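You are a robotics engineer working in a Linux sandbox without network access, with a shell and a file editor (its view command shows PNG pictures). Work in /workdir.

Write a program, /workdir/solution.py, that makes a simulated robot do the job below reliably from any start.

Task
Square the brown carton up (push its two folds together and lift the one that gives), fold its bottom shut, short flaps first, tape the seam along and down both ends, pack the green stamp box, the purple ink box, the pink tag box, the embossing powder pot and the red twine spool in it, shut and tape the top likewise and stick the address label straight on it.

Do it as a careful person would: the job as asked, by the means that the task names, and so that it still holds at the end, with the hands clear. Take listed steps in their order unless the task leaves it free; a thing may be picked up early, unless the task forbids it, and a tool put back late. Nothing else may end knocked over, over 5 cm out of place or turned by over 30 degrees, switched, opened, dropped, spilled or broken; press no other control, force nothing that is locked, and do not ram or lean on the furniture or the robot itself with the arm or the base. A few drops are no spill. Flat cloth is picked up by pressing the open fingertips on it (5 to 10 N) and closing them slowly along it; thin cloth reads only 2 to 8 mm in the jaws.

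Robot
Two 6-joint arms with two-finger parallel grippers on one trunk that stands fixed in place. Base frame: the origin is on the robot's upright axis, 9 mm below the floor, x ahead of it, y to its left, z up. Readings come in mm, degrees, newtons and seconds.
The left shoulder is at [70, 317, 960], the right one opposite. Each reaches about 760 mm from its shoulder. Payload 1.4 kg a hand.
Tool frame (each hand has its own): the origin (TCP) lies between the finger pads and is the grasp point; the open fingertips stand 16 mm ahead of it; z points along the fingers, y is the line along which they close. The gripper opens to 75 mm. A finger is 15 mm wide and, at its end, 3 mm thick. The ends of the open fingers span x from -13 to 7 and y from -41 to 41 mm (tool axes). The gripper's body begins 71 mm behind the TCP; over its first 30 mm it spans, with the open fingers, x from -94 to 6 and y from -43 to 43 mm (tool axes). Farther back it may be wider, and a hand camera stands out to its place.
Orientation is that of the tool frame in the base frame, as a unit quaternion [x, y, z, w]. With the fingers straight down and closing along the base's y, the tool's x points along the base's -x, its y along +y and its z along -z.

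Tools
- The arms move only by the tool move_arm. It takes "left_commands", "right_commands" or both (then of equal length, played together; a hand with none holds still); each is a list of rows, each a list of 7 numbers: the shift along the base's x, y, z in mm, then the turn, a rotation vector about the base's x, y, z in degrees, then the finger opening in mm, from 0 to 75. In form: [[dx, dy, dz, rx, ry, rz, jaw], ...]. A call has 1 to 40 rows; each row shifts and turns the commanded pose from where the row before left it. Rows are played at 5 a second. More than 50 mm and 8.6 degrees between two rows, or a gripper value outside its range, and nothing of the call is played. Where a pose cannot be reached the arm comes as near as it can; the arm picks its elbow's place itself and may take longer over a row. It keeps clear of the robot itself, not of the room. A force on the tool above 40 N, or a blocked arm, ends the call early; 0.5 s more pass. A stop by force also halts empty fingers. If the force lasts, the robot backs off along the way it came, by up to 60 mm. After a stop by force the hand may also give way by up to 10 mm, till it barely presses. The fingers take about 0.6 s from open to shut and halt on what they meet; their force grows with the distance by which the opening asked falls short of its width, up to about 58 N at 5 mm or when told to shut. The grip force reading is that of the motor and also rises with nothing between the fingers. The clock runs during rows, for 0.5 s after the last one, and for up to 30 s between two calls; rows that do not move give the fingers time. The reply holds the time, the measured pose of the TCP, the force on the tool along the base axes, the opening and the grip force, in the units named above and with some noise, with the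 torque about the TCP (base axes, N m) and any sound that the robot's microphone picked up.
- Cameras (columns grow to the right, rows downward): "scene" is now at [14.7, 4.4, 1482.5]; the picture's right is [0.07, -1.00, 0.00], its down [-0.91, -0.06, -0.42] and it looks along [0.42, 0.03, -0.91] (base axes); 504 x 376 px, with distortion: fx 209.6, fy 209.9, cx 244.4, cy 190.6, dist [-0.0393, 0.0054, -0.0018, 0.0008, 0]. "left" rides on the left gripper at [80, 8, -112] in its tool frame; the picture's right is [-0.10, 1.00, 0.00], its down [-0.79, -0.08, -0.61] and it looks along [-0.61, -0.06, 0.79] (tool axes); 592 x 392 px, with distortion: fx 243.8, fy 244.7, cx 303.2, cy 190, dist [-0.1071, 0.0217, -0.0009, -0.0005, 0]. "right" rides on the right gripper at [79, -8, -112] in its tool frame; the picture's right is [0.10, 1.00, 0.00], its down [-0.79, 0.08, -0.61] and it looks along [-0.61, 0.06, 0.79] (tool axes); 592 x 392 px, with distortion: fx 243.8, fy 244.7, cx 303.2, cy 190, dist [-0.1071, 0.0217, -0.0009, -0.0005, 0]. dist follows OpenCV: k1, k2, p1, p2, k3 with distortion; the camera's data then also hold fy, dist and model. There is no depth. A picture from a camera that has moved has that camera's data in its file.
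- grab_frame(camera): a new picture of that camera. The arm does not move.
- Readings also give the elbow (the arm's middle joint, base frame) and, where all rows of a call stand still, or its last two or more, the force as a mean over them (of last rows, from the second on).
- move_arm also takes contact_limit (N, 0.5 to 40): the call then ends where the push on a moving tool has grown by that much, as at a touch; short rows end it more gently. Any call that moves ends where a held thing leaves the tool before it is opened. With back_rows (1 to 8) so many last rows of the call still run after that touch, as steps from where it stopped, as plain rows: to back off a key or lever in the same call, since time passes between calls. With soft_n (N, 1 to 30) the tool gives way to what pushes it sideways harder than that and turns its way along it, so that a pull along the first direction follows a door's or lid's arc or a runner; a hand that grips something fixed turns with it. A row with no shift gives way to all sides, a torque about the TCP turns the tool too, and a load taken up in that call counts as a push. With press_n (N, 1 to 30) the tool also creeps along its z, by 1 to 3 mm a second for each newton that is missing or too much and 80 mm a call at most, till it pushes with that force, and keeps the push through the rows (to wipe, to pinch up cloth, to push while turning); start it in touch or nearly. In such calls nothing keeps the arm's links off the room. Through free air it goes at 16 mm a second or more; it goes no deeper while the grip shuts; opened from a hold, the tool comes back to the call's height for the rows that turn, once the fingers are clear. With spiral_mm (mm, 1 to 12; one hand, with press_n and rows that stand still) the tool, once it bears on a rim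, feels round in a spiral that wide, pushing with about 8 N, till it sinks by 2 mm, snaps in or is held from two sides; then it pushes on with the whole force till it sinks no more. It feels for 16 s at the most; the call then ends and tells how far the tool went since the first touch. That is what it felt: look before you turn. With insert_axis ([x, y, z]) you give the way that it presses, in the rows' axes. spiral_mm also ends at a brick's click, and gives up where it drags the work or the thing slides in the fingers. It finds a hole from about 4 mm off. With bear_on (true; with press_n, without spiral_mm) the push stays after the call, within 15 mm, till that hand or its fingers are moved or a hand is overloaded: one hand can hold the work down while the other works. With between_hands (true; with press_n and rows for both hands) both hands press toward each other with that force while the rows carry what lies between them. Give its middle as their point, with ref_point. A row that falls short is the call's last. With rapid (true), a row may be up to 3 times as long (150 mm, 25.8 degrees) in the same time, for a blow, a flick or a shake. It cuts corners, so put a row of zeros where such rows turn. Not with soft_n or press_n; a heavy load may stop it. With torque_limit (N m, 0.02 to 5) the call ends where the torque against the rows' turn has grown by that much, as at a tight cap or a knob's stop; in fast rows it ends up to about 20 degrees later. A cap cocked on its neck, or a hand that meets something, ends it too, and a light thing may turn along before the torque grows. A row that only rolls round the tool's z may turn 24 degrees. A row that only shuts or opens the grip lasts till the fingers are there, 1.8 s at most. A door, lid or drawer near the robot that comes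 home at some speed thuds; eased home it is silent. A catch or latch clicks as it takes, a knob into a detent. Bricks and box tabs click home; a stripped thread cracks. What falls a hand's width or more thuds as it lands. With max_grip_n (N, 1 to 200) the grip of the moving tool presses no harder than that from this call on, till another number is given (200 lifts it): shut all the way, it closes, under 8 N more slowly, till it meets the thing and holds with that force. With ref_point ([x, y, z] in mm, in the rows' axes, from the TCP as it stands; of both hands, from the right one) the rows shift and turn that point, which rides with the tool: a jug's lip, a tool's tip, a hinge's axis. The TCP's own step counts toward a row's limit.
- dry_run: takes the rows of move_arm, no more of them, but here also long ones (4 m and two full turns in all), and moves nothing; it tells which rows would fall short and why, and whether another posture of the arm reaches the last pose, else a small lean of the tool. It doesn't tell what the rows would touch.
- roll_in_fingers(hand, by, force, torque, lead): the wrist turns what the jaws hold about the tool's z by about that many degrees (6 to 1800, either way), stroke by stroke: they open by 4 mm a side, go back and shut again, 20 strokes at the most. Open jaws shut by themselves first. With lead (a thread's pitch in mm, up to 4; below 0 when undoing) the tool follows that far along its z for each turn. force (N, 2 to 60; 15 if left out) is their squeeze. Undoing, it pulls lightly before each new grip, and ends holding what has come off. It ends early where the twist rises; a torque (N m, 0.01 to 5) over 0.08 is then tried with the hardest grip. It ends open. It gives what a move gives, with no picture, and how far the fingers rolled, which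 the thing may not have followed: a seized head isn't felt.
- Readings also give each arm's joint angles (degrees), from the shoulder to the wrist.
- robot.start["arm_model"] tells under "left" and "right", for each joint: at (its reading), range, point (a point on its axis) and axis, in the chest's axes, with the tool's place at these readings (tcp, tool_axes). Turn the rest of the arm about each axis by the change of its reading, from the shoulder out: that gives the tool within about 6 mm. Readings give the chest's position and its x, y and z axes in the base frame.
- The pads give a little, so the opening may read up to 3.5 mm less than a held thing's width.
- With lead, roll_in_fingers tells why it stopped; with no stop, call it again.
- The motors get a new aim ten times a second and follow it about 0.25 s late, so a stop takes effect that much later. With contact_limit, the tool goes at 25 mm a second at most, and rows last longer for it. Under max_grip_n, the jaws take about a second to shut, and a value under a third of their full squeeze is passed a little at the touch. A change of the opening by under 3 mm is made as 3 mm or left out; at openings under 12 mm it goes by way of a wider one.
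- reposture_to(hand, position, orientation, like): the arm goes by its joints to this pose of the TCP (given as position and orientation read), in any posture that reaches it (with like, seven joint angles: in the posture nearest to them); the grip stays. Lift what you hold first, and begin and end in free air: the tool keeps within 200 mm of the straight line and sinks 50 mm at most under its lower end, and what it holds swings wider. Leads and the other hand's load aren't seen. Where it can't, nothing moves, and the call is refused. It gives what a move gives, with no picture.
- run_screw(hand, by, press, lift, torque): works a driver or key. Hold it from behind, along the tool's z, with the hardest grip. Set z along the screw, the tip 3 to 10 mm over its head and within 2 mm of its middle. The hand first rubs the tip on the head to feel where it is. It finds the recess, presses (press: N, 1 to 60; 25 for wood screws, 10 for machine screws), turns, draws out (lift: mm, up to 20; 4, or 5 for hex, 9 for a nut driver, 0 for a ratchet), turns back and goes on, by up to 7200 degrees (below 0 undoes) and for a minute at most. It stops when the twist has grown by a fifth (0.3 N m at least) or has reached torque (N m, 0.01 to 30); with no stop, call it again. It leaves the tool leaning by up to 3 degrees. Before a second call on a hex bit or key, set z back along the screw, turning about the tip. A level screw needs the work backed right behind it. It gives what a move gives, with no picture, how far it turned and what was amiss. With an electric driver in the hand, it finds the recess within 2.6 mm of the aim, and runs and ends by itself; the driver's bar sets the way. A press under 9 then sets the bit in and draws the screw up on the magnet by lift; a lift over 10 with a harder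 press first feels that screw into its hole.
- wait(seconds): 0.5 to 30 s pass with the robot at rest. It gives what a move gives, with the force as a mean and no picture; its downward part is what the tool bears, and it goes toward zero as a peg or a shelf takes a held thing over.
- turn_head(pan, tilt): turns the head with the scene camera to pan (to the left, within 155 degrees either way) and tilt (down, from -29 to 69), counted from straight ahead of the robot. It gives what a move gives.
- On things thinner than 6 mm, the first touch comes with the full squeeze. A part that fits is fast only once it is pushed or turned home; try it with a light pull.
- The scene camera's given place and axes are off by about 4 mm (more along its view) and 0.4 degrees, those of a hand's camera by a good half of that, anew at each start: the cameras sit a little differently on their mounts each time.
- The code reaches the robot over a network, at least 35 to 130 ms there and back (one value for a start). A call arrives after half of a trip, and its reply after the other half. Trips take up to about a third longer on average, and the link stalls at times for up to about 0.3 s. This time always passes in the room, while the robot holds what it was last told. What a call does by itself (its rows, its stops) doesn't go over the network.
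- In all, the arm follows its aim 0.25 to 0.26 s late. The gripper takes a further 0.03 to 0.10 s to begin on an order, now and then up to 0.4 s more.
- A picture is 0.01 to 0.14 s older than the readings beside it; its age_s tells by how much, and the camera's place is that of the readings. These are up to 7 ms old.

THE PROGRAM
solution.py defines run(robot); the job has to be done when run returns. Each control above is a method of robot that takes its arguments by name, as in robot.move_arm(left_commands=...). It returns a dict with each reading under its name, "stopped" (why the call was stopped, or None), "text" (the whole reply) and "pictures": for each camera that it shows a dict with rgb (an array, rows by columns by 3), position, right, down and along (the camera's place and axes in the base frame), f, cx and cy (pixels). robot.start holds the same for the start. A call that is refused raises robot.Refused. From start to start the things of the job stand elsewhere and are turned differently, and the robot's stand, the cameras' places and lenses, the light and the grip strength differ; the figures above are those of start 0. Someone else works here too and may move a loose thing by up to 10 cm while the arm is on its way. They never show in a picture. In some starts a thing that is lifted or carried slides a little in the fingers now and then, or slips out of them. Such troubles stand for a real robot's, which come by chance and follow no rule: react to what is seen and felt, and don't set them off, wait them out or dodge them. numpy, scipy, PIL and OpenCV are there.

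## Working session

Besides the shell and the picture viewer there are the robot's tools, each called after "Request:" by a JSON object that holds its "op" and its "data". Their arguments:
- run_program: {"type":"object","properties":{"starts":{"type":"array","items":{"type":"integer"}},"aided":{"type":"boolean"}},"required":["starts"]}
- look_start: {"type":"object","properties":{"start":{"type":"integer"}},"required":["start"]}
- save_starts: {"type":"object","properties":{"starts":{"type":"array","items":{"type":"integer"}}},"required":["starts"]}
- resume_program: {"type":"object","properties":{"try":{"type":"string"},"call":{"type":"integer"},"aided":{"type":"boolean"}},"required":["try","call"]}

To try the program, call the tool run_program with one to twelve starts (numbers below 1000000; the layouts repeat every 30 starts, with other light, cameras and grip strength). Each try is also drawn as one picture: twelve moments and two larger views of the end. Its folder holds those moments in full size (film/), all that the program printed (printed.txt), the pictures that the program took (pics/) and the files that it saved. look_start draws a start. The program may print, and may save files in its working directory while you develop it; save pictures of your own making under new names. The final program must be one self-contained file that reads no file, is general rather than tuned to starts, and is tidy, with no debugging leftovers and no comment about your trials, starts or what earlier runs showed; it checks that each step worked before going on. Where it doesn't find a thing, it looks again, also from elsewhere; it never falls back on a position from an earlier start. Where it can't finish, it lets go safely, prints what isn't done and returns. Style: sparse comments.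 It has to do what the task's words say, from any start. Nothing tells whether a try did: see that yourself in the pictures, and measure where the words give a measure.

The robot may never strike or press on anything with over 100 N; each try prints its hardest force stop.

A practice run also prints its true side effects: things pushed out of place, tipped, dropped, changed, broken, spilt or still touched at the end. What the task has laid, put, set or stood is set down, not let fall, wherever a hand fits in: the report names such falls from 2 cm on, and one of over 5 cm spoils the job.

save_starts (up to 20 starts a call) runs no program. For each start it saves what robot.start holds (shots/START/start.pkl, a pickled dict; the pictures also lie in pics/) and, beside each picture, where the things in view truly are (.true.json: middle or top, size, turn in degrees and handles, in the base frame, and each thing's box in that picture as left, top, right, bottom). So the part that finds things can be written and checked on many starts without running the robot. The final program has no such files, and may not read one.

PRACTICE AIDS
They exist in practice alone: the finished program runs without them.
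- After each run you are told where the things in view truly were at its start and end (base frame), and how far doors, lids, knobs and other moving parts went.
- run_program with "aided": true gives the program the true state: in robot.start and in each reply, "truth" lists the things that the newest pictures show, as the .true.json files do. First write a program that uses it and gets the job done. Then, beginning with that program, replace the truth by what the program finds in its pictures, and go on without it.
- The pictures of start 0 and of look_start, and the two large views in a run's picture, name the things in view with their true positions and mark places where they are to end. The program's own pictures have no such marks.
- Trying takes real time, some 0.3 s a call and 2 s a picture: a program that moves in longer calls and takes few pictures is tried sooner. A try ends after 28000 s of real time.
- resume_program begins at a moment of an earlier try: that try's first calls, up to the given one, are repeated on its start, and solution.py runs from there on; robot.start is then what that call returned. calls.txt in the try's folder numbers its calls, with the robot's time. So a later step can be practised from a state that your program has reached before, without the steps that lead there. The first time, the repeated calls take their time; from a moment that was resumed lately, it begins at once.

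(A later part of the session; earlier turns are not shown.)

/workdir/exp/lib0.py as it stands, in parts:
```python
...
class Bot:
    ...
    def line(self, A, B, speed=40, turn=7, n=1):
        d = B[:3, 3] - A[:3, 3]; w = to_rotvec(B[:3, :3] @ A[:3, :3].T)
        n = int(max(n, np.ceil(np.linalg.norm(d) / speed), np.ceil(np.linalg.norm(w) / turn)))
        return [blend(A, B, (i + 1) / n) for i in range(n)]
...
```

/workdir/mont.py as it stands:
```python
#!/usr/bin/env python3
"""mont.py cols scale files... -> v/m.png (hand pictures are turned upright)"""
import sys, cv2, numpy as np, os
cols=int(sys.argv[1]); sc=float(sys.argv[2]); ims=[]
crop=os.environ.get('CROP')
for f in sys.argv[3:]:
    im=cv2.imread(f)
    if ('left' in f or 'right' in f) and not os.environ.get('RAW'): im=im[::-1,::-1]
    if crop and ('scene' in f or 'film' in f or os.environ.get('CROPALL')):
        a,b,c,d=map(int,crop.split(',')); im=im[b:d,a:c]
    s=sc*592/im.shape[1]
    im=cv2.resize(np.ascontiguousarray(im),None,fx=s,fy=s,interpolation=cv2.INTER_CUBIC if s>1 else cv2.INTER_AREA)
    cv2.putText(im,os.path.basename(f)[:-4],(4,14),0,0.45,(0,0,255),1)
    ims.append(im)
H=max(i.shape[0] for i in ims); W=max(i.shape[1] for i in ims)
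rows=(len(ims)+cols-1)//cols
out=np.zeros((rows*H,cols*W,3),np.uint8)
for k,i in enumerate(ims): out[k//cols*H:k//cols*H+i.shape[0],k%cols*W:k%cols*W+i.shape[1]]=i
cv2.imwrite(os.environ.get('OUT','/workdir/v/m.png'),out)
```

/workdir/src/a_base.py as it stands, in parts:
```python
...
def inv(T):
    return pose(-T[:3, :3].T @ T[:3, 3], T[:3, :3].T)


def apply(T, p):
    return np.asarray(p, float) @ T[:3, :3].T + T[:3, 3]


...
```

```bash
cd /workdir && cat src/a_base.py exp/lib0.py
```

```text
import math

import cv2
import numpy as np
from scipy.optimize import least_squares
from scipy.spatial.transform import Rotation

HANDS = ("left", "right")
X, Y, Z = np.eye(3)


def vec(*v):
    return np.array(v, float)


def unit(v):
    return np.asarray(v, float) / np.linalg.norm(v)


def rot(axis, deg):
    return cv2.Rodrigues(unit(axis) * math.radians(deg))[0]


def from_rotvec(deg):
    return cv2.Rodrigues(np.radians(np.asarray(deg, float)))[0]


def to_rotvec(R):
    return np.degrees(Rotation.from_matrix(R).as_rotvec())


def wrap(deg, period=360.0):
    return (deg + period / 2) % period - period / 2


def pose(p=(0, 0, 0), R=None):
    T = np.eye(4)
    T[:3, 3] = p
    if R is not None:
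        T[:3, :3] = R
    return T


def inv(T):
    return pose(-T[:3, :3].T @ T[:3, 3], T[:3, :3].T)


def apply(T, p):
    return np.asarray(p, float) @ T[:3, :3].T + T[:3, 3]


def shifted(T, d):
    return pose(T[:3, 3] + d, T[:3, :3])


def axes(z, x):
    """Tool axes with the fingers along z and the camera's side toward x."""
    z = unit(z)
    y = unit(np.cross(z, x))
    return np.column_stack([np.cross(y, z), y, z])


def blend(A, B, s):
    turn = to_rotvec(B[:3, :3] @ A[:3, :3].T)
    return pose(A[:3, 3] + s * (B[:3, 3] - A[:3, 3]), from_rotvec(s * turn) @ A[:3, :3])


def dot(a, b):
    return (a * b).sum(-1)


class Kinematics:
    """A base yaw, three parallel pitch joints, then a wrist yaw and a roll whose axes meet."""

    USED = [0, 1, 3, 4, 5, 6]
    LEVEL = vec(0, 0, 90, 0, 90, 0)

    def __init__(self, start, hand):
        m = start["arm_model"][hand]
        chest = pose(start["chest position"], np.array(start["chest axes"]).T)
        self.at = np.array(m["at"])[self.USED]
        self.low, self.high = np.array(m["range"])[self.USED].T
        self.points = apply(chest, np.array(m["point"])[self.USED])
        self.dirs = np.array([unit(chest[:3, :3] @ m["axis"][i]) for i in self.USED])
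        R = Rotation.from_matrix(chest[:3, :3] @ np.array(m["tool_axes"]).T).as_matrix()
        self.tool = pose(apply(chest, m["tcp"]), R)
        T, p, d = self.chain(self.LEVEL)
        self.base = vec(p[0, 0], p[0, 1], p[1, 2])
        self.shoulder, self.upper, self.fore = p[1, 0] - p[0, 0], p[2, 2] - p[1, 2], p[3] - p[2]
        self.wrist = p[4, 0] - p[3, 0]
        self.centre = apply(inv(T), p[3] + self.wrist * X)
        self.signs = np.sign([d[0, 2], d[4, 2], d[5, 0]])

    def chain(self, q):
        """Tool pose, and a point and the direction of each joint's axis."""
        T = np.eye(4)
        points, dirs = [], []
        for p, d, a in zip(self.points, self.dirs, np.asarray(q) - self.at):
            points.append(T[:3, :3] @ p + T[:3, 3])
            dirs.append(T[:3, :3] @ d)
            R = cv2.Rodrigues(d * math.radians(a))[0]
            T = T @ pose(p - R @ p, R)
        return T @ self.tool, np.array(points), np.array(dirs)

    def fk(self, q):
        return self.chain(q)[0]

    def jacobian(self, q):
        """Millimetres and degrees of the tool for each degree of a joint."""
        T, points, dirs = self.chain(q)
        return T, np.vstack([np.radians(np.cross(dirs, T[:3, 3] - points)).T, dirs.T])

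    def solve(self, T):
        """Joint angles for one or many poses, and the degrees left to the nearest limit."""
        x, z = T[..., :3, 0], T[..., :3, 2]
        W = T[..., :3, 3] + T[..., :3, :3] @ self.centre - self.base
        yaw = np.arctan2(W[..., 1], W[..., 0])
        out = np.stack([np.cos(yaw), np.sin(yaw), 0 * yaw], -1)
        pitch = np.arctan2(-z[..., 2], dot(z, out))
        aside = np.arcsin(np.clip(dot(z, np.cross(Z, out)), -1, 1))
        under = -np.sin(pitch)[..., None] * out - np.cos(pitch)[..., None] * Z
        roll = np.arctan2(dot(np.cross(under, x), z), dot(under, x))
        r = dot(W, out) - self.shoulder - self.wrist * np.cos(pitch)
        h = W[..., 2] + self.wrist * np.sin(pitch)
        a, b, span = self.upper, np.linalg.norm(self.fore), np.hypot(r, h)
        bend = np.arccos(np.clip((span ** 2 - a * a - b * b) / (2 * a * b), -1, 1))
        shoulder = np.arctan2(r, h) - np.arctan2(b * np.sin(bend), a + b * np.cos(bend))
        elbow = bend + math.atan2(self.fore[2], self.fore[0])
        q = np.degrees(np.stack([self.signs[0] * yaw, shoulder, elbow, pitch - shoulder - elbow + np.pi / 2,
                                 np.pi / 2 + self.signs[1] * aside, self.signs[2] * roll], -1))
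        return q, np.minimum(np.minimum(q - self.low, self.high - q).min(-1), (a + b - span) / 1.5)

    def nearest(self, goal, point, margin=6):
        """The reachable pose most like the goal that has a point of the tool in the same place."""
        q, left = self.solve(goal)
        if left >= margin:
            return goal
        low, high = self.low + margin, self.high - margin
        low[2] = 35

        def miss(q):
            T = self.fk(q)
            return np.r_[apply(T, point) - apply(goal, point), 0.1 * to_rotvec(T[:3, :3] @ goal[:3, :3].T)]

        return self.fk(least_squares(miss, np.clip(q, low + 0.1, high - 0.1), bounds=(low, high), xtol=1e-5).x)

import pickle, base64
np.set_printoptions(precision=1, suppress=True, linewidth=220)
def log(*a):
    s = " ".join(" ".join(str(x).split()) if isinstance(x, np.ndarray) else str(x) for x in a).replace('[ ', '[').replace('. ', ' ').replace('.]', ']')
    with open("log.txt", "a") as f: f.write(s + "\n")

def tool_pose(r, h):
    return pose(r[h + "_position"], Rotation.from_quat(r[h + "_orientation"]).as_matrix())
KP = vec(80, 80, 80, 10, 10, 10)
class Bot:
    KEEP = ('raw', 'cmd', 'jaw', 'n', 'truth', 'load', 'qc', 'mem', 'bias', 'r')
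    def __init__(self, robot, start):
        self.cal = CALS[str(start)]
        self.robot = robot
        self.r = robot.start
        self.kin = {h: Kinematics(MODEL, h) for h in HANDS}
        self.states = {}
        if RESUME:
            self.__dict__.update(pickle.loads(base64.b64decode(RESUME)))
            return
        self.raw = {h: tool_pose(self.r, h) for h in HANDS}
        self.cmd = {h: self.at(h) for h in HANDS}
        self.qc = {h: self.q(h) for h in HANDS}
        self.jaw = {h: 75 for h in HANDS}
        self.load = {h: None for h in HANDS}
        self.bias = {h: np.zeros(6) for h in HANDS}
        self.truth = {}; self.mem = {}
        self.n = 0
        self.note(self.r)
    def call(self, name, **kw):
        self.save()
        r = getattr(self.robot, name)(**kw); self.n += 1; self.note(r)
        if 'left_position' in r: self.r = {k: v for k, v in r.items() if k != 'pictures'}
        extra = [k for k in r if k not in KNOWN and not k.endswith(KNOWN_END)]
        if extra: log('   EXTRA', {k: r[k] for k in extra})
        return r
    def save(self):
        pass
    def keep(self):
        with open('states.pkl', 'ab') as f: pickle.dump({k: getattr(self, k) for k in self.KEEP}, f)
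    def note(self, r):
        for t in r.get('truth', []): self.truth[t['name']] = dict(t, n=self.n)
    def q(self, h):
        return np.array(self.r[h + '_joint angles'])[Kinematics.USED]
    def at(self, h):
        q = self.q(h); K = self.kin[h]
        return K.fk(q + self.err(h, q)) @ inv(K.fk(q)) @ tool_pose(self.r, h)
    def err(self, h, q):
        c = np.array(self.cal[h])
        return c[0] + c[1] * np.radians(q - vec(15, 20, 90, 50, 90, 10))
    def wait(self, s):
        r = self.call('wait', seconds=s); log(self.n, 'wait', [(r[h + '_ft_force'], r[h + '_wrist_torque']) for h in HANDS]); self.keep()
    def look(self, cam):
        r = self.call('grab_frame', camera=cam)
        log(self.n, 'look', cam)
        p = r['pictures'][cam]
        C = pose(p['position'], Rotation.from_matrix(np.column_stack([p['right'], p['down'], p['along']])).as_matrix())
        if cam != 'scene':
            m = self.cal[cam][3]
            C = self.at(cam) @ inv(tool_pose(self.r, cam)) @ C @ pose(m[:3], from_rotvec(m[3:]))
        pickle.dump(dict(p, C=C, hands={h: self.at(h) for h in HANDS}, truth=r.get('truth')), open('p%03d_%s.pkl' % (self.n, cam), 'wb'))
        cv2.imwrite('p%03d_%s.png' % (self.n, cam), p['rgb'][..., ::-1])
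        self.keep()
        return p
    def give(self, h, q, point, force):
        T, J = self.kin[h].jacobian(q)
        arm = T[:3, :3] @ point
        tau = (np.degrees(J[:3]).T @ force + J[3:].T @ np.cross(arm, force)) / 1000
        return np.degrees(tau / KP)
    def felt(self, h):
        q = self.q(h); d = self.qc[h] - q; pt = vec(0, 0, 16)
        if self.load[h]: d = d - self.give(h, q, self.load[h][0], self.load[h][1] * Z); pt = self.mem.get('tip', pt)
        A = np.array([self.give(h, q, pt, e) for e in np.eye(3)]).T
        return np.linalg.lstsq(A, d, rcond=None)[0]
    def play(self, paths, jaws=None, quiet=False, **kw):
        """path items: T or (T, point in tool, force the tool exerts)"""
        n = max(len(p) for p in paths.values())
        for h, j in (jaws or {}).items(): self.jaw[h] = j
        raws = {h: [] for h in paths}
        for h, p in paths.items():
            q = self.qc[h]; K = self.kin[h]
            for T in p:
                push = None
                if isinstance(T, tuple): T, push = T[0], T[1:]
                q, m = K.solve(T); q = q - self.err(h, q); e, a = 1 - m, 0
                qq = q + self.bias[h]
                if self.load[h]: qq = qq + self.give(h, q, self.load[h][0], self.load[h][1] * Z)
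                if push: qq = qq + self.give(h, q, *push)
                raws[h].append((T, K.fk(np.clip(qq, K.low + .3, K.high - .3)), qq))
                if e > 1 or a > 0.5:
                    log('UNREACHABLE', h, T[:3, 3], q, e, a); print('UNREACHABLE', h, T[:3, 3], q, e, a); return None
        for i in range(0, n, 40):
            args = {}
            for h, p in raws.items():
                p = list(p) + [p[-1]] * (n - len(p))
                rows = []
                for G, T, qq in p[i:i + 40]:
                    A = self.raw[h]
                    d, w = T[:3, 3] - A[:3, 3], to_rotvec(T[:3, :3] @ A[:3, :3].T)
                    s = min(1, 49 / (np.linalg.norm(d) + 1e-9), 8.5 / (np.linalg.norm(w) + 1e-9))
                    rows.append([float(x) for x in list(s * d) + list(s * w) + [self.jaw[h]]])
                    self.cmd[h] = G; self.raw[h] = blend(A, T, s); self.qc[h] = qq
                args[h + '_commands'] = rows
            r = self.call('move_arm', **args, **kw)
            for h in paths:
                M = self.at(h); T = self.cmd[h]
                if not quiet or r['stopped']: log(self.n, 't%.0f' % r['time_s'], h[0], M[:3, 3].round(), 'err', M[:3, 3] - T[:3, 3], to_rotvec(M[:3, :3] @ T[:3, :3].T), 'F', np.array(r[h + '_ft_force']).round(), 'push', self.felt(h), 'w', r[h + '_width'], r['stopped'] or '')
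            if r['stopped']:
                for h in paths: self.cmd[h] = self.at(h); self.raw[h] = tool_pose(r, h); self.qc[h] = self.q(h)
                self.keep()
                break
            self.keep()
        return r
    def line(self, A, B, speed=40, turn=7, n=1):
        d = B[:3, 3] - A[:3, 3]; w = to_rotvec(B[:3, :3] @ A[:3, :3].T)
        n = int(max(n, np.ceil(np.linalg.norm(d) / speed), np.ceil(np.linalg.norm(w) / turn)))
        return [blend(A, B, (i + 1) / n) for i in range(n)]
    def go(self, h, *Ts, jaw=None, speed=40, turn=7, push=None, **kw):
        p = []; A = self.cmd[h]
        for T in Ts:
            p += self.line(A, T, speed, turn); A = T
        if push: p = [(T,) + push for T in p]
        return self.play({h: p}, None if jaw is None else {h: jaw}, **kw)
    def swing(self, h, T, jaw=None, seed=None):
        K = self.kin[h]
        q0 = K.solve(self.cmd[h])[0]; q1, m = K.solve(T); e, a = 1 - m, 0
        if e > 1 or a > .5: print('SWING unreachable', T[:3, 3], q1, e, a); return None
        n = 2
        while True:
            p = [K.fk(q0 + (q1 - q0) * i / n) for i in range(n + 1)]
            if all(len(self.line(A, B)) == 1 for A, B in zip(p, p[1:])): break
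            n += 1
        return self.play({h: p[1:]}, None if jaw is None else {h: jaw})
    def both(self, L, R, speed=40, turn=7, jaws=None, **kw):
        n = max(len(self.line(self.cmd['left'], L, speed, turn)), len(self.line(self.cmd['right'], R, speed, turn)))
        return self.play({'left': self.line(self.cmd['left'], L, speed, turn, n), 'right': self.line(self.cmd['right'], R, speed, turn, n)}, jaws, **kw)
    def grip(self, h, jaw, **kw):
        return self.play({h: [self.cmd[h]] * 2}, {h: jaw}, **kw)
    def tell(self, *words):
        for n, t in self.truth.items():
            if any(w in n for w in words) and t['n'] == self.n:
                log('     ', n.replace('brown carton', 'C'), {k: v for k, v in t.items() if k not in ('name', 'box', 'moves', 'shut_open', 'n')})
    def angles(self):
        log('      ', ' '.join('%s=%d' % (''.join(w[0] for w in n.split()[2:]).upper()[:2], t['now']) for n, t in sorted(self.truth.items()) if 'now' in t and t['n'] == self.n),
            *[(t['centre'], t['yaw'], t['tilt']) for n, t in self.truth.items() if n == 'brown carton' and t['n'] == self.n])
KNOWN = {'stopped', 'text', 'time_s', 'chest position', 'chest axes', 'head pan, tilt', 'truth', 'pictures', 'taken'}
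KNOWN_END = ('_position', '_orientation', '_ft_force', '_wrist_torque', '_width', '_grasp_force', '_joint angles', '_elbow', "tool's z of", 'mean force')
```

```bash
cd /workdir && cat exp/gun.py exp/steps.py exp/tape2.py exp/e36.py mk.sh last.sh
```

```text
ROLLER = vec(234.5, -32.5, 0)
def gun_at(p, az, phi):
    R = rot(Z, az) @ rot(Y, phi) @ rot(X, 90)
    return pose(np.array(p) - R @ ROLLER, R)
TIP = vec(0, 0, 16)
DOWN = axes(-Z, -X)
def tip_at(p, R):
    return pose(np.array(p, float) - R @ TIP, R)
def see(b, cam='scene'):
    b.look(cam); b.angles()
def carton(b):
    t = b.truth['brown carton']
    return pose(t['centre'], rot(Z, t['yaw']))
def soft(b, h, T, point=TIP):
    return b.kin[h].nearest(T, point)
def hold_pose(side, P, out=0, off=(0, 0, 0), beta=35, cam=1):
    """In a frame with x ahead, y along the carton's length to the left."""
    n = -side * Y; m = rot(Y, P) @ X; s, c = math.sin(math.radians(beta)), math.cos(math.radians(beta))
    return tip_at(vec(*off) - n * (112 + out), axes(c * n + s * m, cam * (c * m - s * n)))
SIDE = {'left': 1, 'right': -1}
def carry(b, frames, holds, force):
    force = np.broadcast_to(force, len(frames))
    return b.play({h: [(F @ holds[h], TIP, -SIDE[h] * f * F[:3, 1]) for F, f in zip(frames, force)] for h in HANDS})
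def which(robot):
    p = robot.start['pictures']['scene']
    k = '%.1f_%.1f' % (p['f'], p['cx'])
    return next(int(n) for n in ('0', '9', '11') if CALS[n] == CALS[k])
def tipof(b, h): return apply(b.at(h), TIP)
def upright(b, h, p, lean=0):
    d = unit((np.array(p) - b.kin[h].base) * (1, 1, 0))
    return soft(b, h, tip_at(p, rot(X, -SIDE[h] * lean) @ DOWN))
def drag(b, goal, zt):
    C = carton(b) @ pose((75, 0, 0)); C[2, 3] = zt; goal = goal.copy(); goal[2, 3] = zt
    pts = {'left': vec(-100, 0, 10), 'right': vec(100, 0, 11)}
    def at(F, up=0): return [upright(b, h, apply(F, pts[h]) + up * Z, 15) for h in HANDS]
    b.both(*at(C, 70), jaws={'left': 0, 'right': 0}, quiet=True); b.both(*at(C), speed=15, quiet=True)
    Fs = [C] * 2 + b.line(C, goal, 8, 3)
    b.play({h: [(at(F)[i], TIP, -6 * Z) for F in Fs] for i, h in enumerate(HANDS)})
    b.both(*at(goal, 70), speed=20, quiet=True); see(b)
def settle(b, goals, pushes={}, n=3):
    for i in range(n):
        for h, T in goals.items():
            if h in pushes: continue
            K = b.kin[h]; e = K.solve(T)[0] - K.solve(b.at(h))[0]
            b.bias[h] = b.bias[h] + e
        b.play({h: [(T,) + pushes[h] if h in pushes else T] for h, T in goals.items()}, quiet=True)
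def level(h, az=66, dip=12, roll=0):
    s = SIDE[h]
    return rot(Z, -s * az) @ axes(rot(Y, dip) @ X, -s * Y) @ rot(Z, -s * roll)
def roll_over(b, A, grip, edge, back, force=5, jaw=0, rolls=(0, 0), down=0, stops=(20, 50, 70, 90)):
    """A: frame on the table under the middle, x ahead. grip (x, z); edge x of the far edge."""
    def at(p, out, roll): return [soft(b, h, A @ tip_at(vec(p[0], SIDE[h] * (110 + out), p[2]), level(h, roll=roll))) for h in HANDS]
    def P(a): return vec(edge - back * min(1, a / 50), 0, 0) + rot(Y, a) @ vec(grip[0] - edge, 0, grip[1])
    def R(a): return np.interp(a, (0, 90), rolls)
    def sq(af, dn=0): b.play({h: [(at(P(a), 0, R(a))[i], TIP, -SIDE[h] * f * A[:3, 1] - dn * Z * f / force) for a, f in af] for i, h in enumerate(HANDS)})
    b.both(*at(P(0) + 30 * Z, 40, R(0)), jaws={'left': jaw, 'right': jaw}, quiet=True); b.both(*at(P(0), 15, R(0)), speed=20, quiet=True)
    b.both(*at(P(0), 0, R(0)), speed=5, quiet=True)
    sq([(0, f) for f in np.linspace(0, force, 4)]); see(b); a0 = 0
    for a in stops:
        sq([(x, force) for x in np.linspace(a0, a, 2 + (a - a0) // 4)], down); see(b); a0 = a
    sq([(90, f) for f in np.linspace(force, 0, 4)], down)
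    b.both(*at(P(90), 40, R(90)), speed=10, quiet=True); see(b)
def slide(b, A, B, z, force=5):
    def at(F, out, up=0):
        yaw = math.degrees(math.atan2(F[1, 0], F[0, 0]))
        return [soft(b, h, tip_at(apply(F, (0, SIDE[h] * (110 + out), z + up)), level(h, np.clip(66 - SIDE[h] * yaw, 55, 78)))) for h in HANDS]
    def sq(Ff): b.play({h: [(at(F, 0)[i], TIP, -SIDE[h] * f * F[:3, 1]) for F, f in Ff] for i, h in enumerate(HANDS)})
    b.both(*at(A, 50, 100), jaws={'left': 0, 'right': 0}, quiet=True); b.both(*at(A, 15), speed=20, quiet=True); b.both(*at(A, 0), speed=5, quiet=True)
    sq([(A, f) for f in np.linspace(0, force, 4)] + [(F, force) for F in b.line(shifted(A, 3 * Z), shifted(B, 3 * Z), 10, 3)] + [(B, f) for f in np.linspace(force, 0, 4)])
    b.both(*at(B, 40), speed=10, quiet=True); b.both(*at(B, 60, 130), quiet=True); see(b)
H = pose((30, 0, -4), rot(Y, -35) @ DOWN); tip = apply(inv(H), ROLLER)
def azim(v): return math.degrees(math.atan2(v[1], v[0]))
def boxframe(b, zr, near):
    see(b); t = b.truth['brown carton inside']
    yaw = near + wrap(t['yaw'] - near, 180); log('   box', t['top'], yaw)
    return pose((t['top'][0] - 2, t['top'][1] - 5, zr), rot(Z, yaw))
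def pick_gun(b):
    b.swing('right', shifted(b.mem['G0'] @ H, 170 * Z), jaw=70); b.look('right')
    g = b.truth['red tape gun']; G0 = pose(vec(*g['handles'][0]) - (2, 6, 0), rot(Z, g['yaw']))
    b.go('right', G0 @ H, speed=15); b.grip('right', 0)
    b.load['right'] = (apply(inv(H), (105, 10, 0)), 4.0)
    b.go('right', shifted(G0 @ H, 250 * Z + 50 * X), speed=20)
def put_gun(b):
    G0 = b.mem['G0']
    b.swing('right', shifted(G0 @ H, 250 * Z + 50 * X)); b.go('right', shifted(G0 @ H, 20 * Z), speed=25); b.go('right', G0 @ H, speed=5)
    b.load['right'] = None; b.go('right', G0 @ H); b.grip('right', 60); b.go('right', shifted(G0 @ H, 200 * Z), speed=25); b.look('scene'); b.tell('gun')
def strip(b, F, u0, hold):
    U = F[:3, 0]; az = azim(U)
    def G(u, z, phi): return gun_at(apply(F, (u, 0, z)), az, phi) @ H
    def held(u, v, z): return soft(b, 'left', tip_at(apply(F, (u, v, z)), level('left', 90 - az, 28)))
    def brace(out, z=-25, v=0): return soft(b, 'left', tip_at(apply(F, (109 + out, v, z)), level('left', 125 - az, 15)))
    def tell(): log('      roller', apply(inv(F) @ b.at('right'), tip))
    if hold:
        b.go('left', held(-65, -30, 3), push=(TIP, -8 * Z))
    else: b.swing('left', held(0, 170, 80))
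    b.go('right', shifted(b.cmd['right'], (1050 - b.cmd['right'][2, 3]) * Z)); b.swing('right', G(u0, 70, 40)); b.go('right', G(u0, 20, 42), speed=15)
    b.go('right', G(u0, 12, 42), speed=4, push=(tip, -7 * Z)); tell()
    if hold: b.go('left', held(-65, -30, 30), held(-65, 150, 40))
    b.go('right', G(-85, 12, 38), speed=8, push=(tip, -7 * Z)); tell()
    b.go('left', brace(40, 30, 120), brace(25)); b.go('left', brace(0), speed=5)
    P = [(u, 12, 38, 0) for u in np.arange(-90, -108, -4)]
    P += [(-108 - 12 * math.sin(a), 12 * math.cos(a), 38 - 5 * a, a) for a in np.radians(np.linspace(0, 90, 7))]
    P += [(-120, z, 30, math.pi / 2) for z in np.linspace(0, -62, 14)]
    def roll(P, f=7): b.play({'right': [(G(u, z, p), tip, f * (math.sin(a) * U - math.cos(a) * Z)) for u, z, p, a in P], 'left': [(brace(0), TIP, -f * math.sin(a) * U) for u, z, p, a in P]}); tell()
    roll(P[:8]); roll(P[8:13]); roll(P[13:])
    roll([(-120, -62, p, math.pi / 2) for p in np.linspace(30, 56, 9)], 5)
    roll([(-124, -62, 56, math.pi / 2)] * 2, 0)
    b.go('right', G(-145, -55, 50), G(-135, 50, 45), speed=15)
    b.go('left', brace(30), brace(40, 100, 120))
def turn(b, F, by, end):
    s = np.sign(by)
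    p, n = (vec(110, 55 * s, -25), -X) if end else (vec(85 * s, -81, -25), Y)
    if (F[:3, :3] @ rot(Z, by / 2) @ p)[1] > 0: F = F @ pose(R=rot(Z, 180))
    def at(a, out, up=0):
        res = []
        for h in HANDS:
            A = F @ pose(R=rot(Z, a + (180 if h == 'left' else 0))); q = apply(A, p - out * n + up * Z)
            rad = azim(q - b.kin[h].base); rel = -SIDE[h] * wrap(azim(A[:3, :3] @ n) - rad + SIDE[h] * 60) + 60
            res.append(soft(b, h, tip_at(q, level(h, -SIDE[h] * rad + np.interp(rel, (-40, 60, 160), (10, 35, 68)), 25))))
        return res
    b.both(*at(0, 40, 90), jaws={'left': 0, 'right': 0}, quiet=True); b.both(*at(0, 22), speed=25, quiet=True); b.both(*at(0, 0), speed=8, quiet=True)
    P = [at(a, 0) for a in np.linspace(0, by, 2 + int(abs(by) / 4))]
    b.play({h: [p[i] for p in P] for i, h in enumerate(HANDS)}); see(b)
    b.both(*at(by, 22), speed=8, quiet=True); b.both(*at(by, 40, 90), speed=25, quiet=True)
def view(b, h, target, az, el, dist):
    d = rot(Z, az) @ rot(Y, el) @ X
    R = rot(Z, az) @ rot(Y, el - 70) @ DOWN
    return soft(b, h, pose(target - dist * d - R @ vec(80, 8, -112), R), vec(80, 8, -112))
def true_gun(b):
    g = b.truth['red tape gun']; h = vec(*g['handles'][0]); c = vec(*g['centre'])
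    G = b.at('right') @ inv(H)
    def res(p):
        T = pose(p[:3], from_rotvec(p[3:]) @ G[:3, :3])
        return np.r_[p[:3] - h, apply(T, (93.3, 17.3, 0)) - c, wrap(azim(T[:3, 0]) - g['yaw']), math.degrees(math.acos(T[2, 2])) - g['tilt']]
    p = least_squares(res, np.r_[h, 0, 0, 0]).x
    return pose(p[:3], from_rotvec(p[3:]) @ G[:3, :3])
def true_roller(b):
    b.look('scene'); t = b.truth['brown carton inside']; T = true_gun(b)
    D = inv(b.at('right') @ inv(H)) @ T
    log('      TRUE roller', apply(inv(pose(vec(*t['top']) + 8 * Z, rot(Z, 30 + wrap(t['yaw'] - 30, 180)))) @ T, ROLLER), 'box', t['top'], t['yaw'], 'gun off', D[:3, 3], to_rotvec(D[:3, :3]))
FAKE = False
def slide2(b, A, B, half, z, force=5):
    """A, B: frames whose y axis joins the hands."""
    def at(F, out, up=0):
        res = []
        for h in HANDS:
            q = apply(F, (0, SIDE[h] * (half + 2 + out), z + up)); rad = -SIDE[h] * azim(q - b.kin[h].base)
            n = 90 - SIDE[h] * azim(F[:3, 0])
            res.append(soft(b, h, tip_at(q, level(h, rad + np.interp(n - rad, (-10, 55, 125), (12, 32, 68)), 14))))
        return res
    def sq(Ff): b.play({h: [(at(F, 0)[i], TIP, -SIDE[h] * f * F[:3, 1]) for F, f in Ff] for i, h in enumerate(HANDS)})
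    b.both(*at(A, 50, 80), jaws={'left': 0, 'right': 0}, quiet=True); b.both(*at(A, 20), speed=20, quiet=True); b.both(*at(A, 0), speed=5, quiet=True)
    sq([(A, f) for f in np.linspace(0, force, 4)] + [(F, force) for F in b.line(shifted(A, 3 * Z), shifted(B, 3 * Z), 10, 3.2)] + [(B, f) for f in np.linspace(force, 0, 4)])
    b.both(*at(B, 30), speed=10, quiet=True); b.both(*at(B, 50, 80), quiet=True)
def spin(b, F, by, end, to=(470, 0), z=-30):
    A = F @ pose(R=rot(Z, -90 if end else 0)); A = A if A[0, 0] > 0 else A @ pose(R=rot(Z, 180))
    B = pose((*to, F[2, 3]), rot(Z, by) @ A[:3, :3])
    slide2(b, A, B, 108 if end else 78.5, z)
    G = pose(B[:3, 3], rot(Z, by) @ F[:3, :3])
    return G if b.robot.__class__.__name__ == 'R' else boxframe(b, F[2, 3], azim(G[:3, 0]))
def wall(b, F):
    U = F[:3, 0]; az = azim(U)
    def G(u, z, phi, v=0): return gun_at(apply(F, (u, v, z)), az, phi) @ H
    def brace(out, z=-25, v=0): return soft(b, 'left', tip_at(apply(F, (109 + out, v, z)), level('left', 125 - az, 15)))
    def roll(P): b.play({'right': [(G(-120, z, p), tip, f * U) for z, p, f in P], 'left': [(brace(0), TIP, -f * U) for z, p, f in P]}, quiet=True); log('   wall', P[-1])
    b.both(brace(4), G(-128, -25, 30), speed=10, quiet=True)
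    roll([(-25, 30, f) for f in (0, 0, 2, 4, 7, 7)]); true_roller(b)
    roll([(z, 30, 7) for z in np.linspace(-25, -8, 6)])
    for z0 in (-8, -32, -44, -56): roll([(z, 30, 7) for z in np.arange(z0, min(z0 - 12, -32), -4) - 4])
    true_roller(b)
    roll([(-68, p, 5) for p in np.linspace(30, 56, 9)] + [(-68, 56, 2), (-68, 56, 0)])
    b.go('right', G(-145, -60, 50), G(-135, 50, 45), speed=15, quiet=True)
    b.go('left', brace(30), brace(40, 100, 120), quiet=True)
def top(b, F, u0):
    U = F[:3, 0]; az = azim(U)
    def G(u, z, phi, v=0): return gun_at(apply(F, (u, v, z)), az, phi) @ H
    def brace(out, z=-25, v=0): return soft(b, 'left', tip_at(apply(F, (109 + out, v, z)), level('left', 125 - az, 15)))
    b.swing('left', brace(40, 60, 150)); b.go('left', brace(25), quiet=True)
    b.go('right', shifted(b.cmd['right'], (1050 - b.cmd['right'][2, 3]) * Z), quiet=True); b.swing('right', G(u0, 60, 40)); b.go('right', G(u0, 20, 42), speed=15, quiet=True)
    b.go('right', G(u0, 12, 42), G(-100, 12, 38), speed=6, push=(tip, -8 * Z), quiet=True); true_roller(b)
    b.go('right', G(-100, 22, 38), G(-135, 15, 35), speed=10, quiet=True)
def roll2(b, A, grip, edge, back, force=5, stops=(35, 60, 90)):
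    def at(p, out): return [soft(b, h, A @ tip_at(vec(p[0], SIDE[h] * (110 + out), p[2]), level(h, 66, 14))) for h in HANDS]
    def P(a): return vec(edge - back * min(1, a / 35), 0, 0) + rot(Y, a) @ vec(grip[0] - edge, 0, grip[1])
    def sq(af): b.play({h: [(at(P(a), 0)[i], TIP, -SIDE[h] * f * A[:3, 1]) for a, f in af] for i, h in enumerate(HANDS)})
    b.both(*at(P(0) + 30 * Z, 40), jaws={'left': 0, 'right': 0}, quiet=True); b.both(*at(P(0), 15), speed=20, quiet=True)
    b.both(*at(P(0), 0), speed=5, quiet=True)
    sq([(0, f) for f in np.linspace(0, force, 4)]); a0 = 0
    for a in stops:
        sq([(x, force) for x in np.linspace(a0, a, 2 + (a - a0) // (2 if a <= 35 else 4))]); see(b); a0 = a
    sq([(90, f) for f in np.linspace(force, 0, 4)])
    b.both(*at(P(90), 40), speed=10, quiet=True); see(b)
def run(robot):
    b = Bot(robot, 9); _p = b.play; b.play = lambda *a, **k: _p(*a, **dict(k, quiet=k.get('quiet', True)))
    b.both(*[shifted(b.cmd[h], 200 * Z + 80 * SIDE[h] * Y) for h in HANDS])
    P = vec(330, 90, 1010)
    b.swing('right', view(b, 'right', P + 70 * Z + 60 * X, 90, -5, 280), jaw=75)
    for az, jaw in ((-90, 75), (-90, 45), (-90, 0), (0, 0)):
        b.swing('left', pose(P, rot(Z, az) @ DOWN), jaw=jaw); b.grip('left', jaw); b.look('right')
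    F = pose((474, 5, 846), rot(Z, 4))
    def at(a, r=55, up=0, lean=10):
        return [soft(b, h, F @ tip_at(vec(0, SIDE[h] * (105 - r * math.sin(math.radians(a))), r * math.cos(math.radians(a)) + up), rot(X, -SIDE[h] * lean) @ rot(Y, -25) @ DOWN)) for h in HANDS]
    for h, T in zip(HANDS, at(20, 55, 70)): b.swing(h, T, jaw=0)
    b.both(*at(20), speed=15); see(b)
    for a0, a1 in ((20, -45), (-45, -100), (-100, -150)):
        P = [at(a) for a in np.linspace(a0, a1, 10)]
        b.play({h: [p[i] for p in P] for i, h in enumerate(HANDS)}, quiet=False); see(b)
    b.both(*at(-130, 60, 120), speed=15); see(b)
#!/bin/bash
# mk.sh exp.py [run call]
cd /workdir
python3 - "$@" <<'PY'
import sys,pickle,base64
res=None
if len(sys.argv)>2:
    f=open(f'runs/{sys.argv[2]}/states.pkl','rb')
    try:
        while True:
            s=pickle.load(f)
            if s['n']==int(sys.argv[3]): res=base64.b64encode(pickle.dumps(s)).decode()
    except EOFError: pass
    assert res
src=''.join(open(f).read() for f in ('src/a_base.py','exp/cals.py','exp/lib0.py'))+'RESUME=%r\n'%res+''.join(open(f).read() for f in sys.argv[1].split(','))
compile(src,'s','exec'); open('solution.py','w').write(src)
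PY
#!/bin/bash
# last.sh cols scale [tail n]
cd /workdir; R=$(ls -d runs/* | tail -1); echo $R; grep -v "look" $R/log.txt | cut -c1-190
[ -n "$1" ] && ./mont.py $1 $2 $(ls $R/p*.png | tail -n ${3:-100}); true
```

Request:
{"op": "resume_program", "data": {"try": "042_start9", "call": 309, "aided": true}}

```text
start 9: the program ran to its end; ended at 478 s after 26 calls; force stops 0; side effects: none; picture: runs/043_start9/film.png
truly, at the start (base frame, mm): brown carton middle [471.0, 29.0, 742.0], turned -91.0 degrees; green stamp box middle [448.0, 426.0, 762.0], turned -21.0 degrees; brown carton inside top [426.0, 30.0, 819.0], turned -91.0 degrees; purple ink box middle [417.0, 344.0, 760.0], turned -21.0 degrees; pink tag box middle [385.0, 259.0, 758.0], turned -21.0 degrees; embossing powder pot middle [510.0, 358.0, 766.0], turned -21.0 degrees; red twine spool middle [476.0, 269.0, 767.0], turned -21.0 degrees; address label middle [432.0, -468.0, 816.0], turned -102.0 degrees; red tape gun middle [393.0, -287.0, 770.0], turned -11.0 degrees; label feeder middle [458.0, -474.0, 778.0], turned -102.0 degrees; brown carton right bottom flap middle [382.0, -150.0, 745.0], turned to -0.0 degrees (shut 90.0, open 0.0); brown carton back bottom flap middle [379.0, -119.0, 752.0], turned to 0.0 degrees (shut 90.0, open 0.0); order goods board middle [449.0, 327.0, 746.0], turned -21.0 degrees; brown carton back wall middle [468.0, -121.0, 752.0], turned to 178.0 degrees (shut 90.0, open 0.0); brown carton back top flap middle [556.0, -123.0, 752.0], turned to 0.0 degrees (shut 90.0, open 0.0)
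truly, at the end (base frame, mm): brown carton middle [533.0, 13.0, 793.0], turned -89.0 degrees; green stamp box middle [438.0, 445.0, 762.0], turned -17.0 degrees; brown carton inside top [454.0, 11.0, 753.0], turned -89.0 degrees; purple ink box middle [412.0, 361.0, 760.0], turned -17.0 degrees; pink tag box middle [386.0, 275.0, 758.0], turned -17.0 degrees; embossing powder pot middle [504.0, 381.0, 766.0], turned -17.0 degrees; red twine spool middle [476.0, 290.0, 767.0], turned -17.0 degrees; address label middle [432.0, -468.0, 816.0], turned -102.0 degrees; brown carton left top flap middle [459.0, 130.0, 880.0], turned to -19.0 degrees (shut 90.0, open 0.0); brown carton right top flap middle [464.0, -108.0, 880.0], turned to -19.0 degrees (shut 90.0, open 0.0); brown carton left wall middle [455.0, 118.0, 798.0], turned to 89.6 degrees (shut 90.0, open 0.0); brown carton right wall middle [458.0, -96.0, 798.0], turned to 89.6 degrees (shut 90.0, open 0.0); brown carton front top flap middle [538.0, 13.0, 882.0], turned to 1.2 degrees (shut 90.0, open 0.0); brown carton back top flap middle [386.0, 9.0, 891.0], turned to 1.1 degrees (shut 90.0, open 0.0); brown carton left bottom flap middle [453.0, 80.0, 751.0], turned to 89.5 degrees (shut 90.0, open 0.0); brown carton right bottom flap middle [455.0, -58.0, 751.0], turned to 89.5 degrees (shut 90.0, open 0.0)
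truly, parts that move: brown carton right bottom flap turns from 90 (shut) to 0 (open) degrees: -0 at the start, -0 to 89.5 on the way, 89.5 at the end; brown carton back bottom flap turns from 90 (shut) to 0 (open) degrees: 0 at the start, 0 to 86.5 on the way, 86.5 at the end; brown carton back wall turns from 90 (shut) to 0 (open) degrees: 178 at the start, 90.3 to 178 on the way, 90.4 at the end; brown carton back top flap turns from 90 (shut) to 0 (open) degrees: 0 at the start, 0 to 1.1 on the way, 1.1 at the end; brown carton left bottom flap turns from 90 (shut) to 0 (open) degrees: 89.5 at the start, 89.5 to 89.5 on the way, 89.5 at the end; brown carton left wall turns from 90 (shut) to 0 (open) degrees: 89.7 at the start, 89.6 to 89.7 on the way, 89.6 at the end; brown carton right wall turns from 90 (shut) to 0 (open) degrees: 89.7 at the start, 89.6 to 89.7 on the way, 89.6 at the end; brown carton front bottom flap turns from 90 (shut) to 0 (open) degrees: 86.9 at the start, 86.8 to 86.9 on the way, 86.8 at the end
```

```bash
cd /workdir && ./last.sh 3 1.0
```

```text
runs/043_start9
       BB=86 BT=1 BW=90 FT=1 LB=89 LT=1 LW=89 RB=89 RT=0 RW=89 ([551.0, 15.0, 793.0], -86.0, 87)
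328 t470 l [462 129 911] err [4.5 -21.2 11.6] [-3.4 -1.4 -1.1] F [2 -4 4] push [0.7 2.3 -1.8] w 0.0 
328 t470 r [480 -123 910] err [2.2 18.7 10.5] [3.6 -0.8 1.3] F [1 4 4] push [1.2 -2.4 -1.9] w 0.0 
       BB=86 BT=1 BW=90 FT=1 LB=89 LT=-19 LW=89 RB=89 RT=-20 RW=89 ([554.0, 17.0, 793.0], -86.0, 87)
330 t472 l [476 135 881] err [20 -31 30.4] [-6.3 -5.7 -1.8] F [0 -4 6] push [1 3.1 -5.9] w 0.0 
330 t472 r [494 -126 882] err [15.5 30.4 30.9] [6.1 -4.8 2.2] F [1 4 8] push [2.1 -2.6 -6.2] w 0.0 
       BT=1 BW=90 FB=86 FT=1 LB=89 LT=-37 LW=89 RB=89 RT=-37 RW=89 ([554.0, 17.0, 793.0], -86.0, 87)
332 t475 l [486 114 852] err [28.1 -24.8 39.6] [-5.8 -7.4 -1.2] F [-8 2 11] push [2.2 0.9 -9.3] w 0.0 
332 t475 r [503 -106 854] err [26 24.5 41.5] [5.8 -7.2 1.5] F [0 2 9] push [3 -0.3 -9.6] w 0.0 
       BT=1 BW=90 FB=86 FT=1 LB=89 LT=-40 LW=89 RB=89 RT=-39 RW=89 ([554.0, 17.0, 793.0], -86.0, 87)
       BT=1 BW=90 FT=1 LB=89 LT=-19 LW=89 RB=89 RT=-19 RW=89 ([533.0, 13.0, 793.0], -89.0, 87)
```

View /workdir/v/m.png

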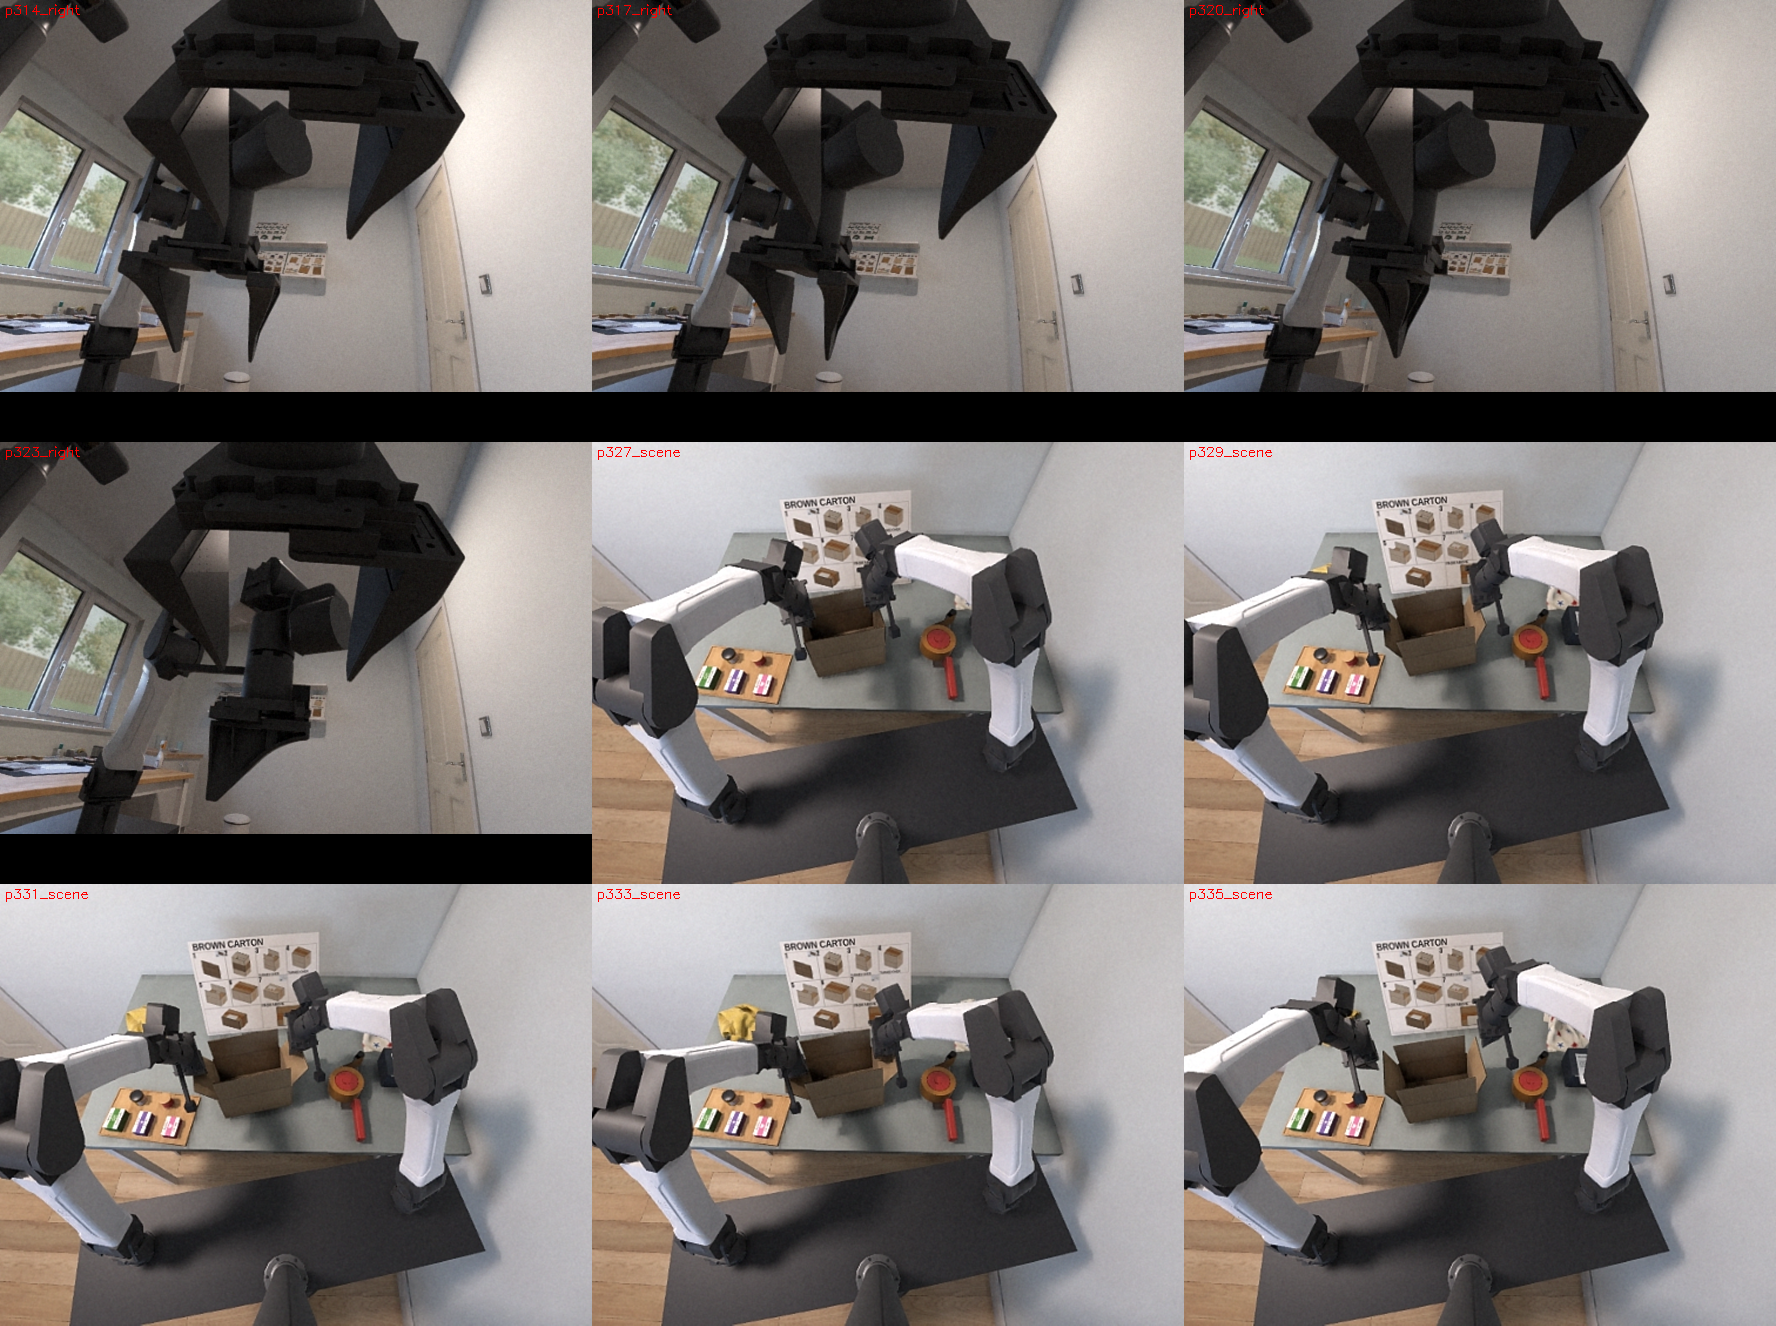

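```bash
cd /workdir && cat > exp/outline.py <<'E'
import sys,pickle
exec(open('src/a_base.py').read())
def proj(p,P):
    Q=apply(inv(p['C']),P)
    K=np.array([[p['f'],0,p['cx']],[0,p['fy'],p['cy']],[0,0,1]])
    return cv2.projectPoints(Q.reshape(-1,1,3),np.zeros(3),np.zeros(3),K,np.array(p['dist'],float))[0].reshape(P.shape[:-1]+(2,))
ims=[]
for n,pl,off in ((314,'yz',0),(317,'yz',0),(320,'yz',0),(323,'xz',0)):
    p=pickle.load(open('runs/043_start9/p%d_right.pkl'%n,'rb')); T=p['hands']['left']
    s=2.0
    u,v=np.meshgrid(np.arange(-110,110,1/s),np.arange(-170,40,1/s))
    P=np.stack([off+0*u,u,v],-1) if pl=='yz' else np.stack([u,0*u+off,v],-1)
    m=proj(p,apply(T,P)).astype(np.float32)
    im=cv2.remap(p['rgb'][...,::-1].copy(),m[...,0],m[...,1],cv2.INTER_CUBIC)
    im=(255*(im/255.)**.5).astype(np.uint8)
    for a in range(-100,101,20):
        x=int((a+110)*s); cv2.line(im,(x,0),(x,999),(0,0,255) if a==0 else (0,160,0),1); cv2.putText(im,str(a),(x,12),0,.35,(0,0,255))
    for a in range(-160,41,20):
        y=int((a+170)*s); cv2.line(im,(0,y),(999,y),(0,0,255) if a==0 else (0,160,0),1); cv2.putText(im,str(a),(0,y),0,.35,(0,0,255))
    ims.append(im); print(n, apply(inv(T),p['C'][:3,3]))
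cv2.imwrite('v/a.png',np.hstack(ims))
E
python3 exp/outline.py
```

```text
314 [-276.93558142   76.70672458  -42.41181514]
317 [-276.33108945   77.7589638   -42.62545992]
320 [-277.66225251   77.6549127   -44.6065154 ]
323 [ -81.64254715 -275.79252622  -46.54978206]
```

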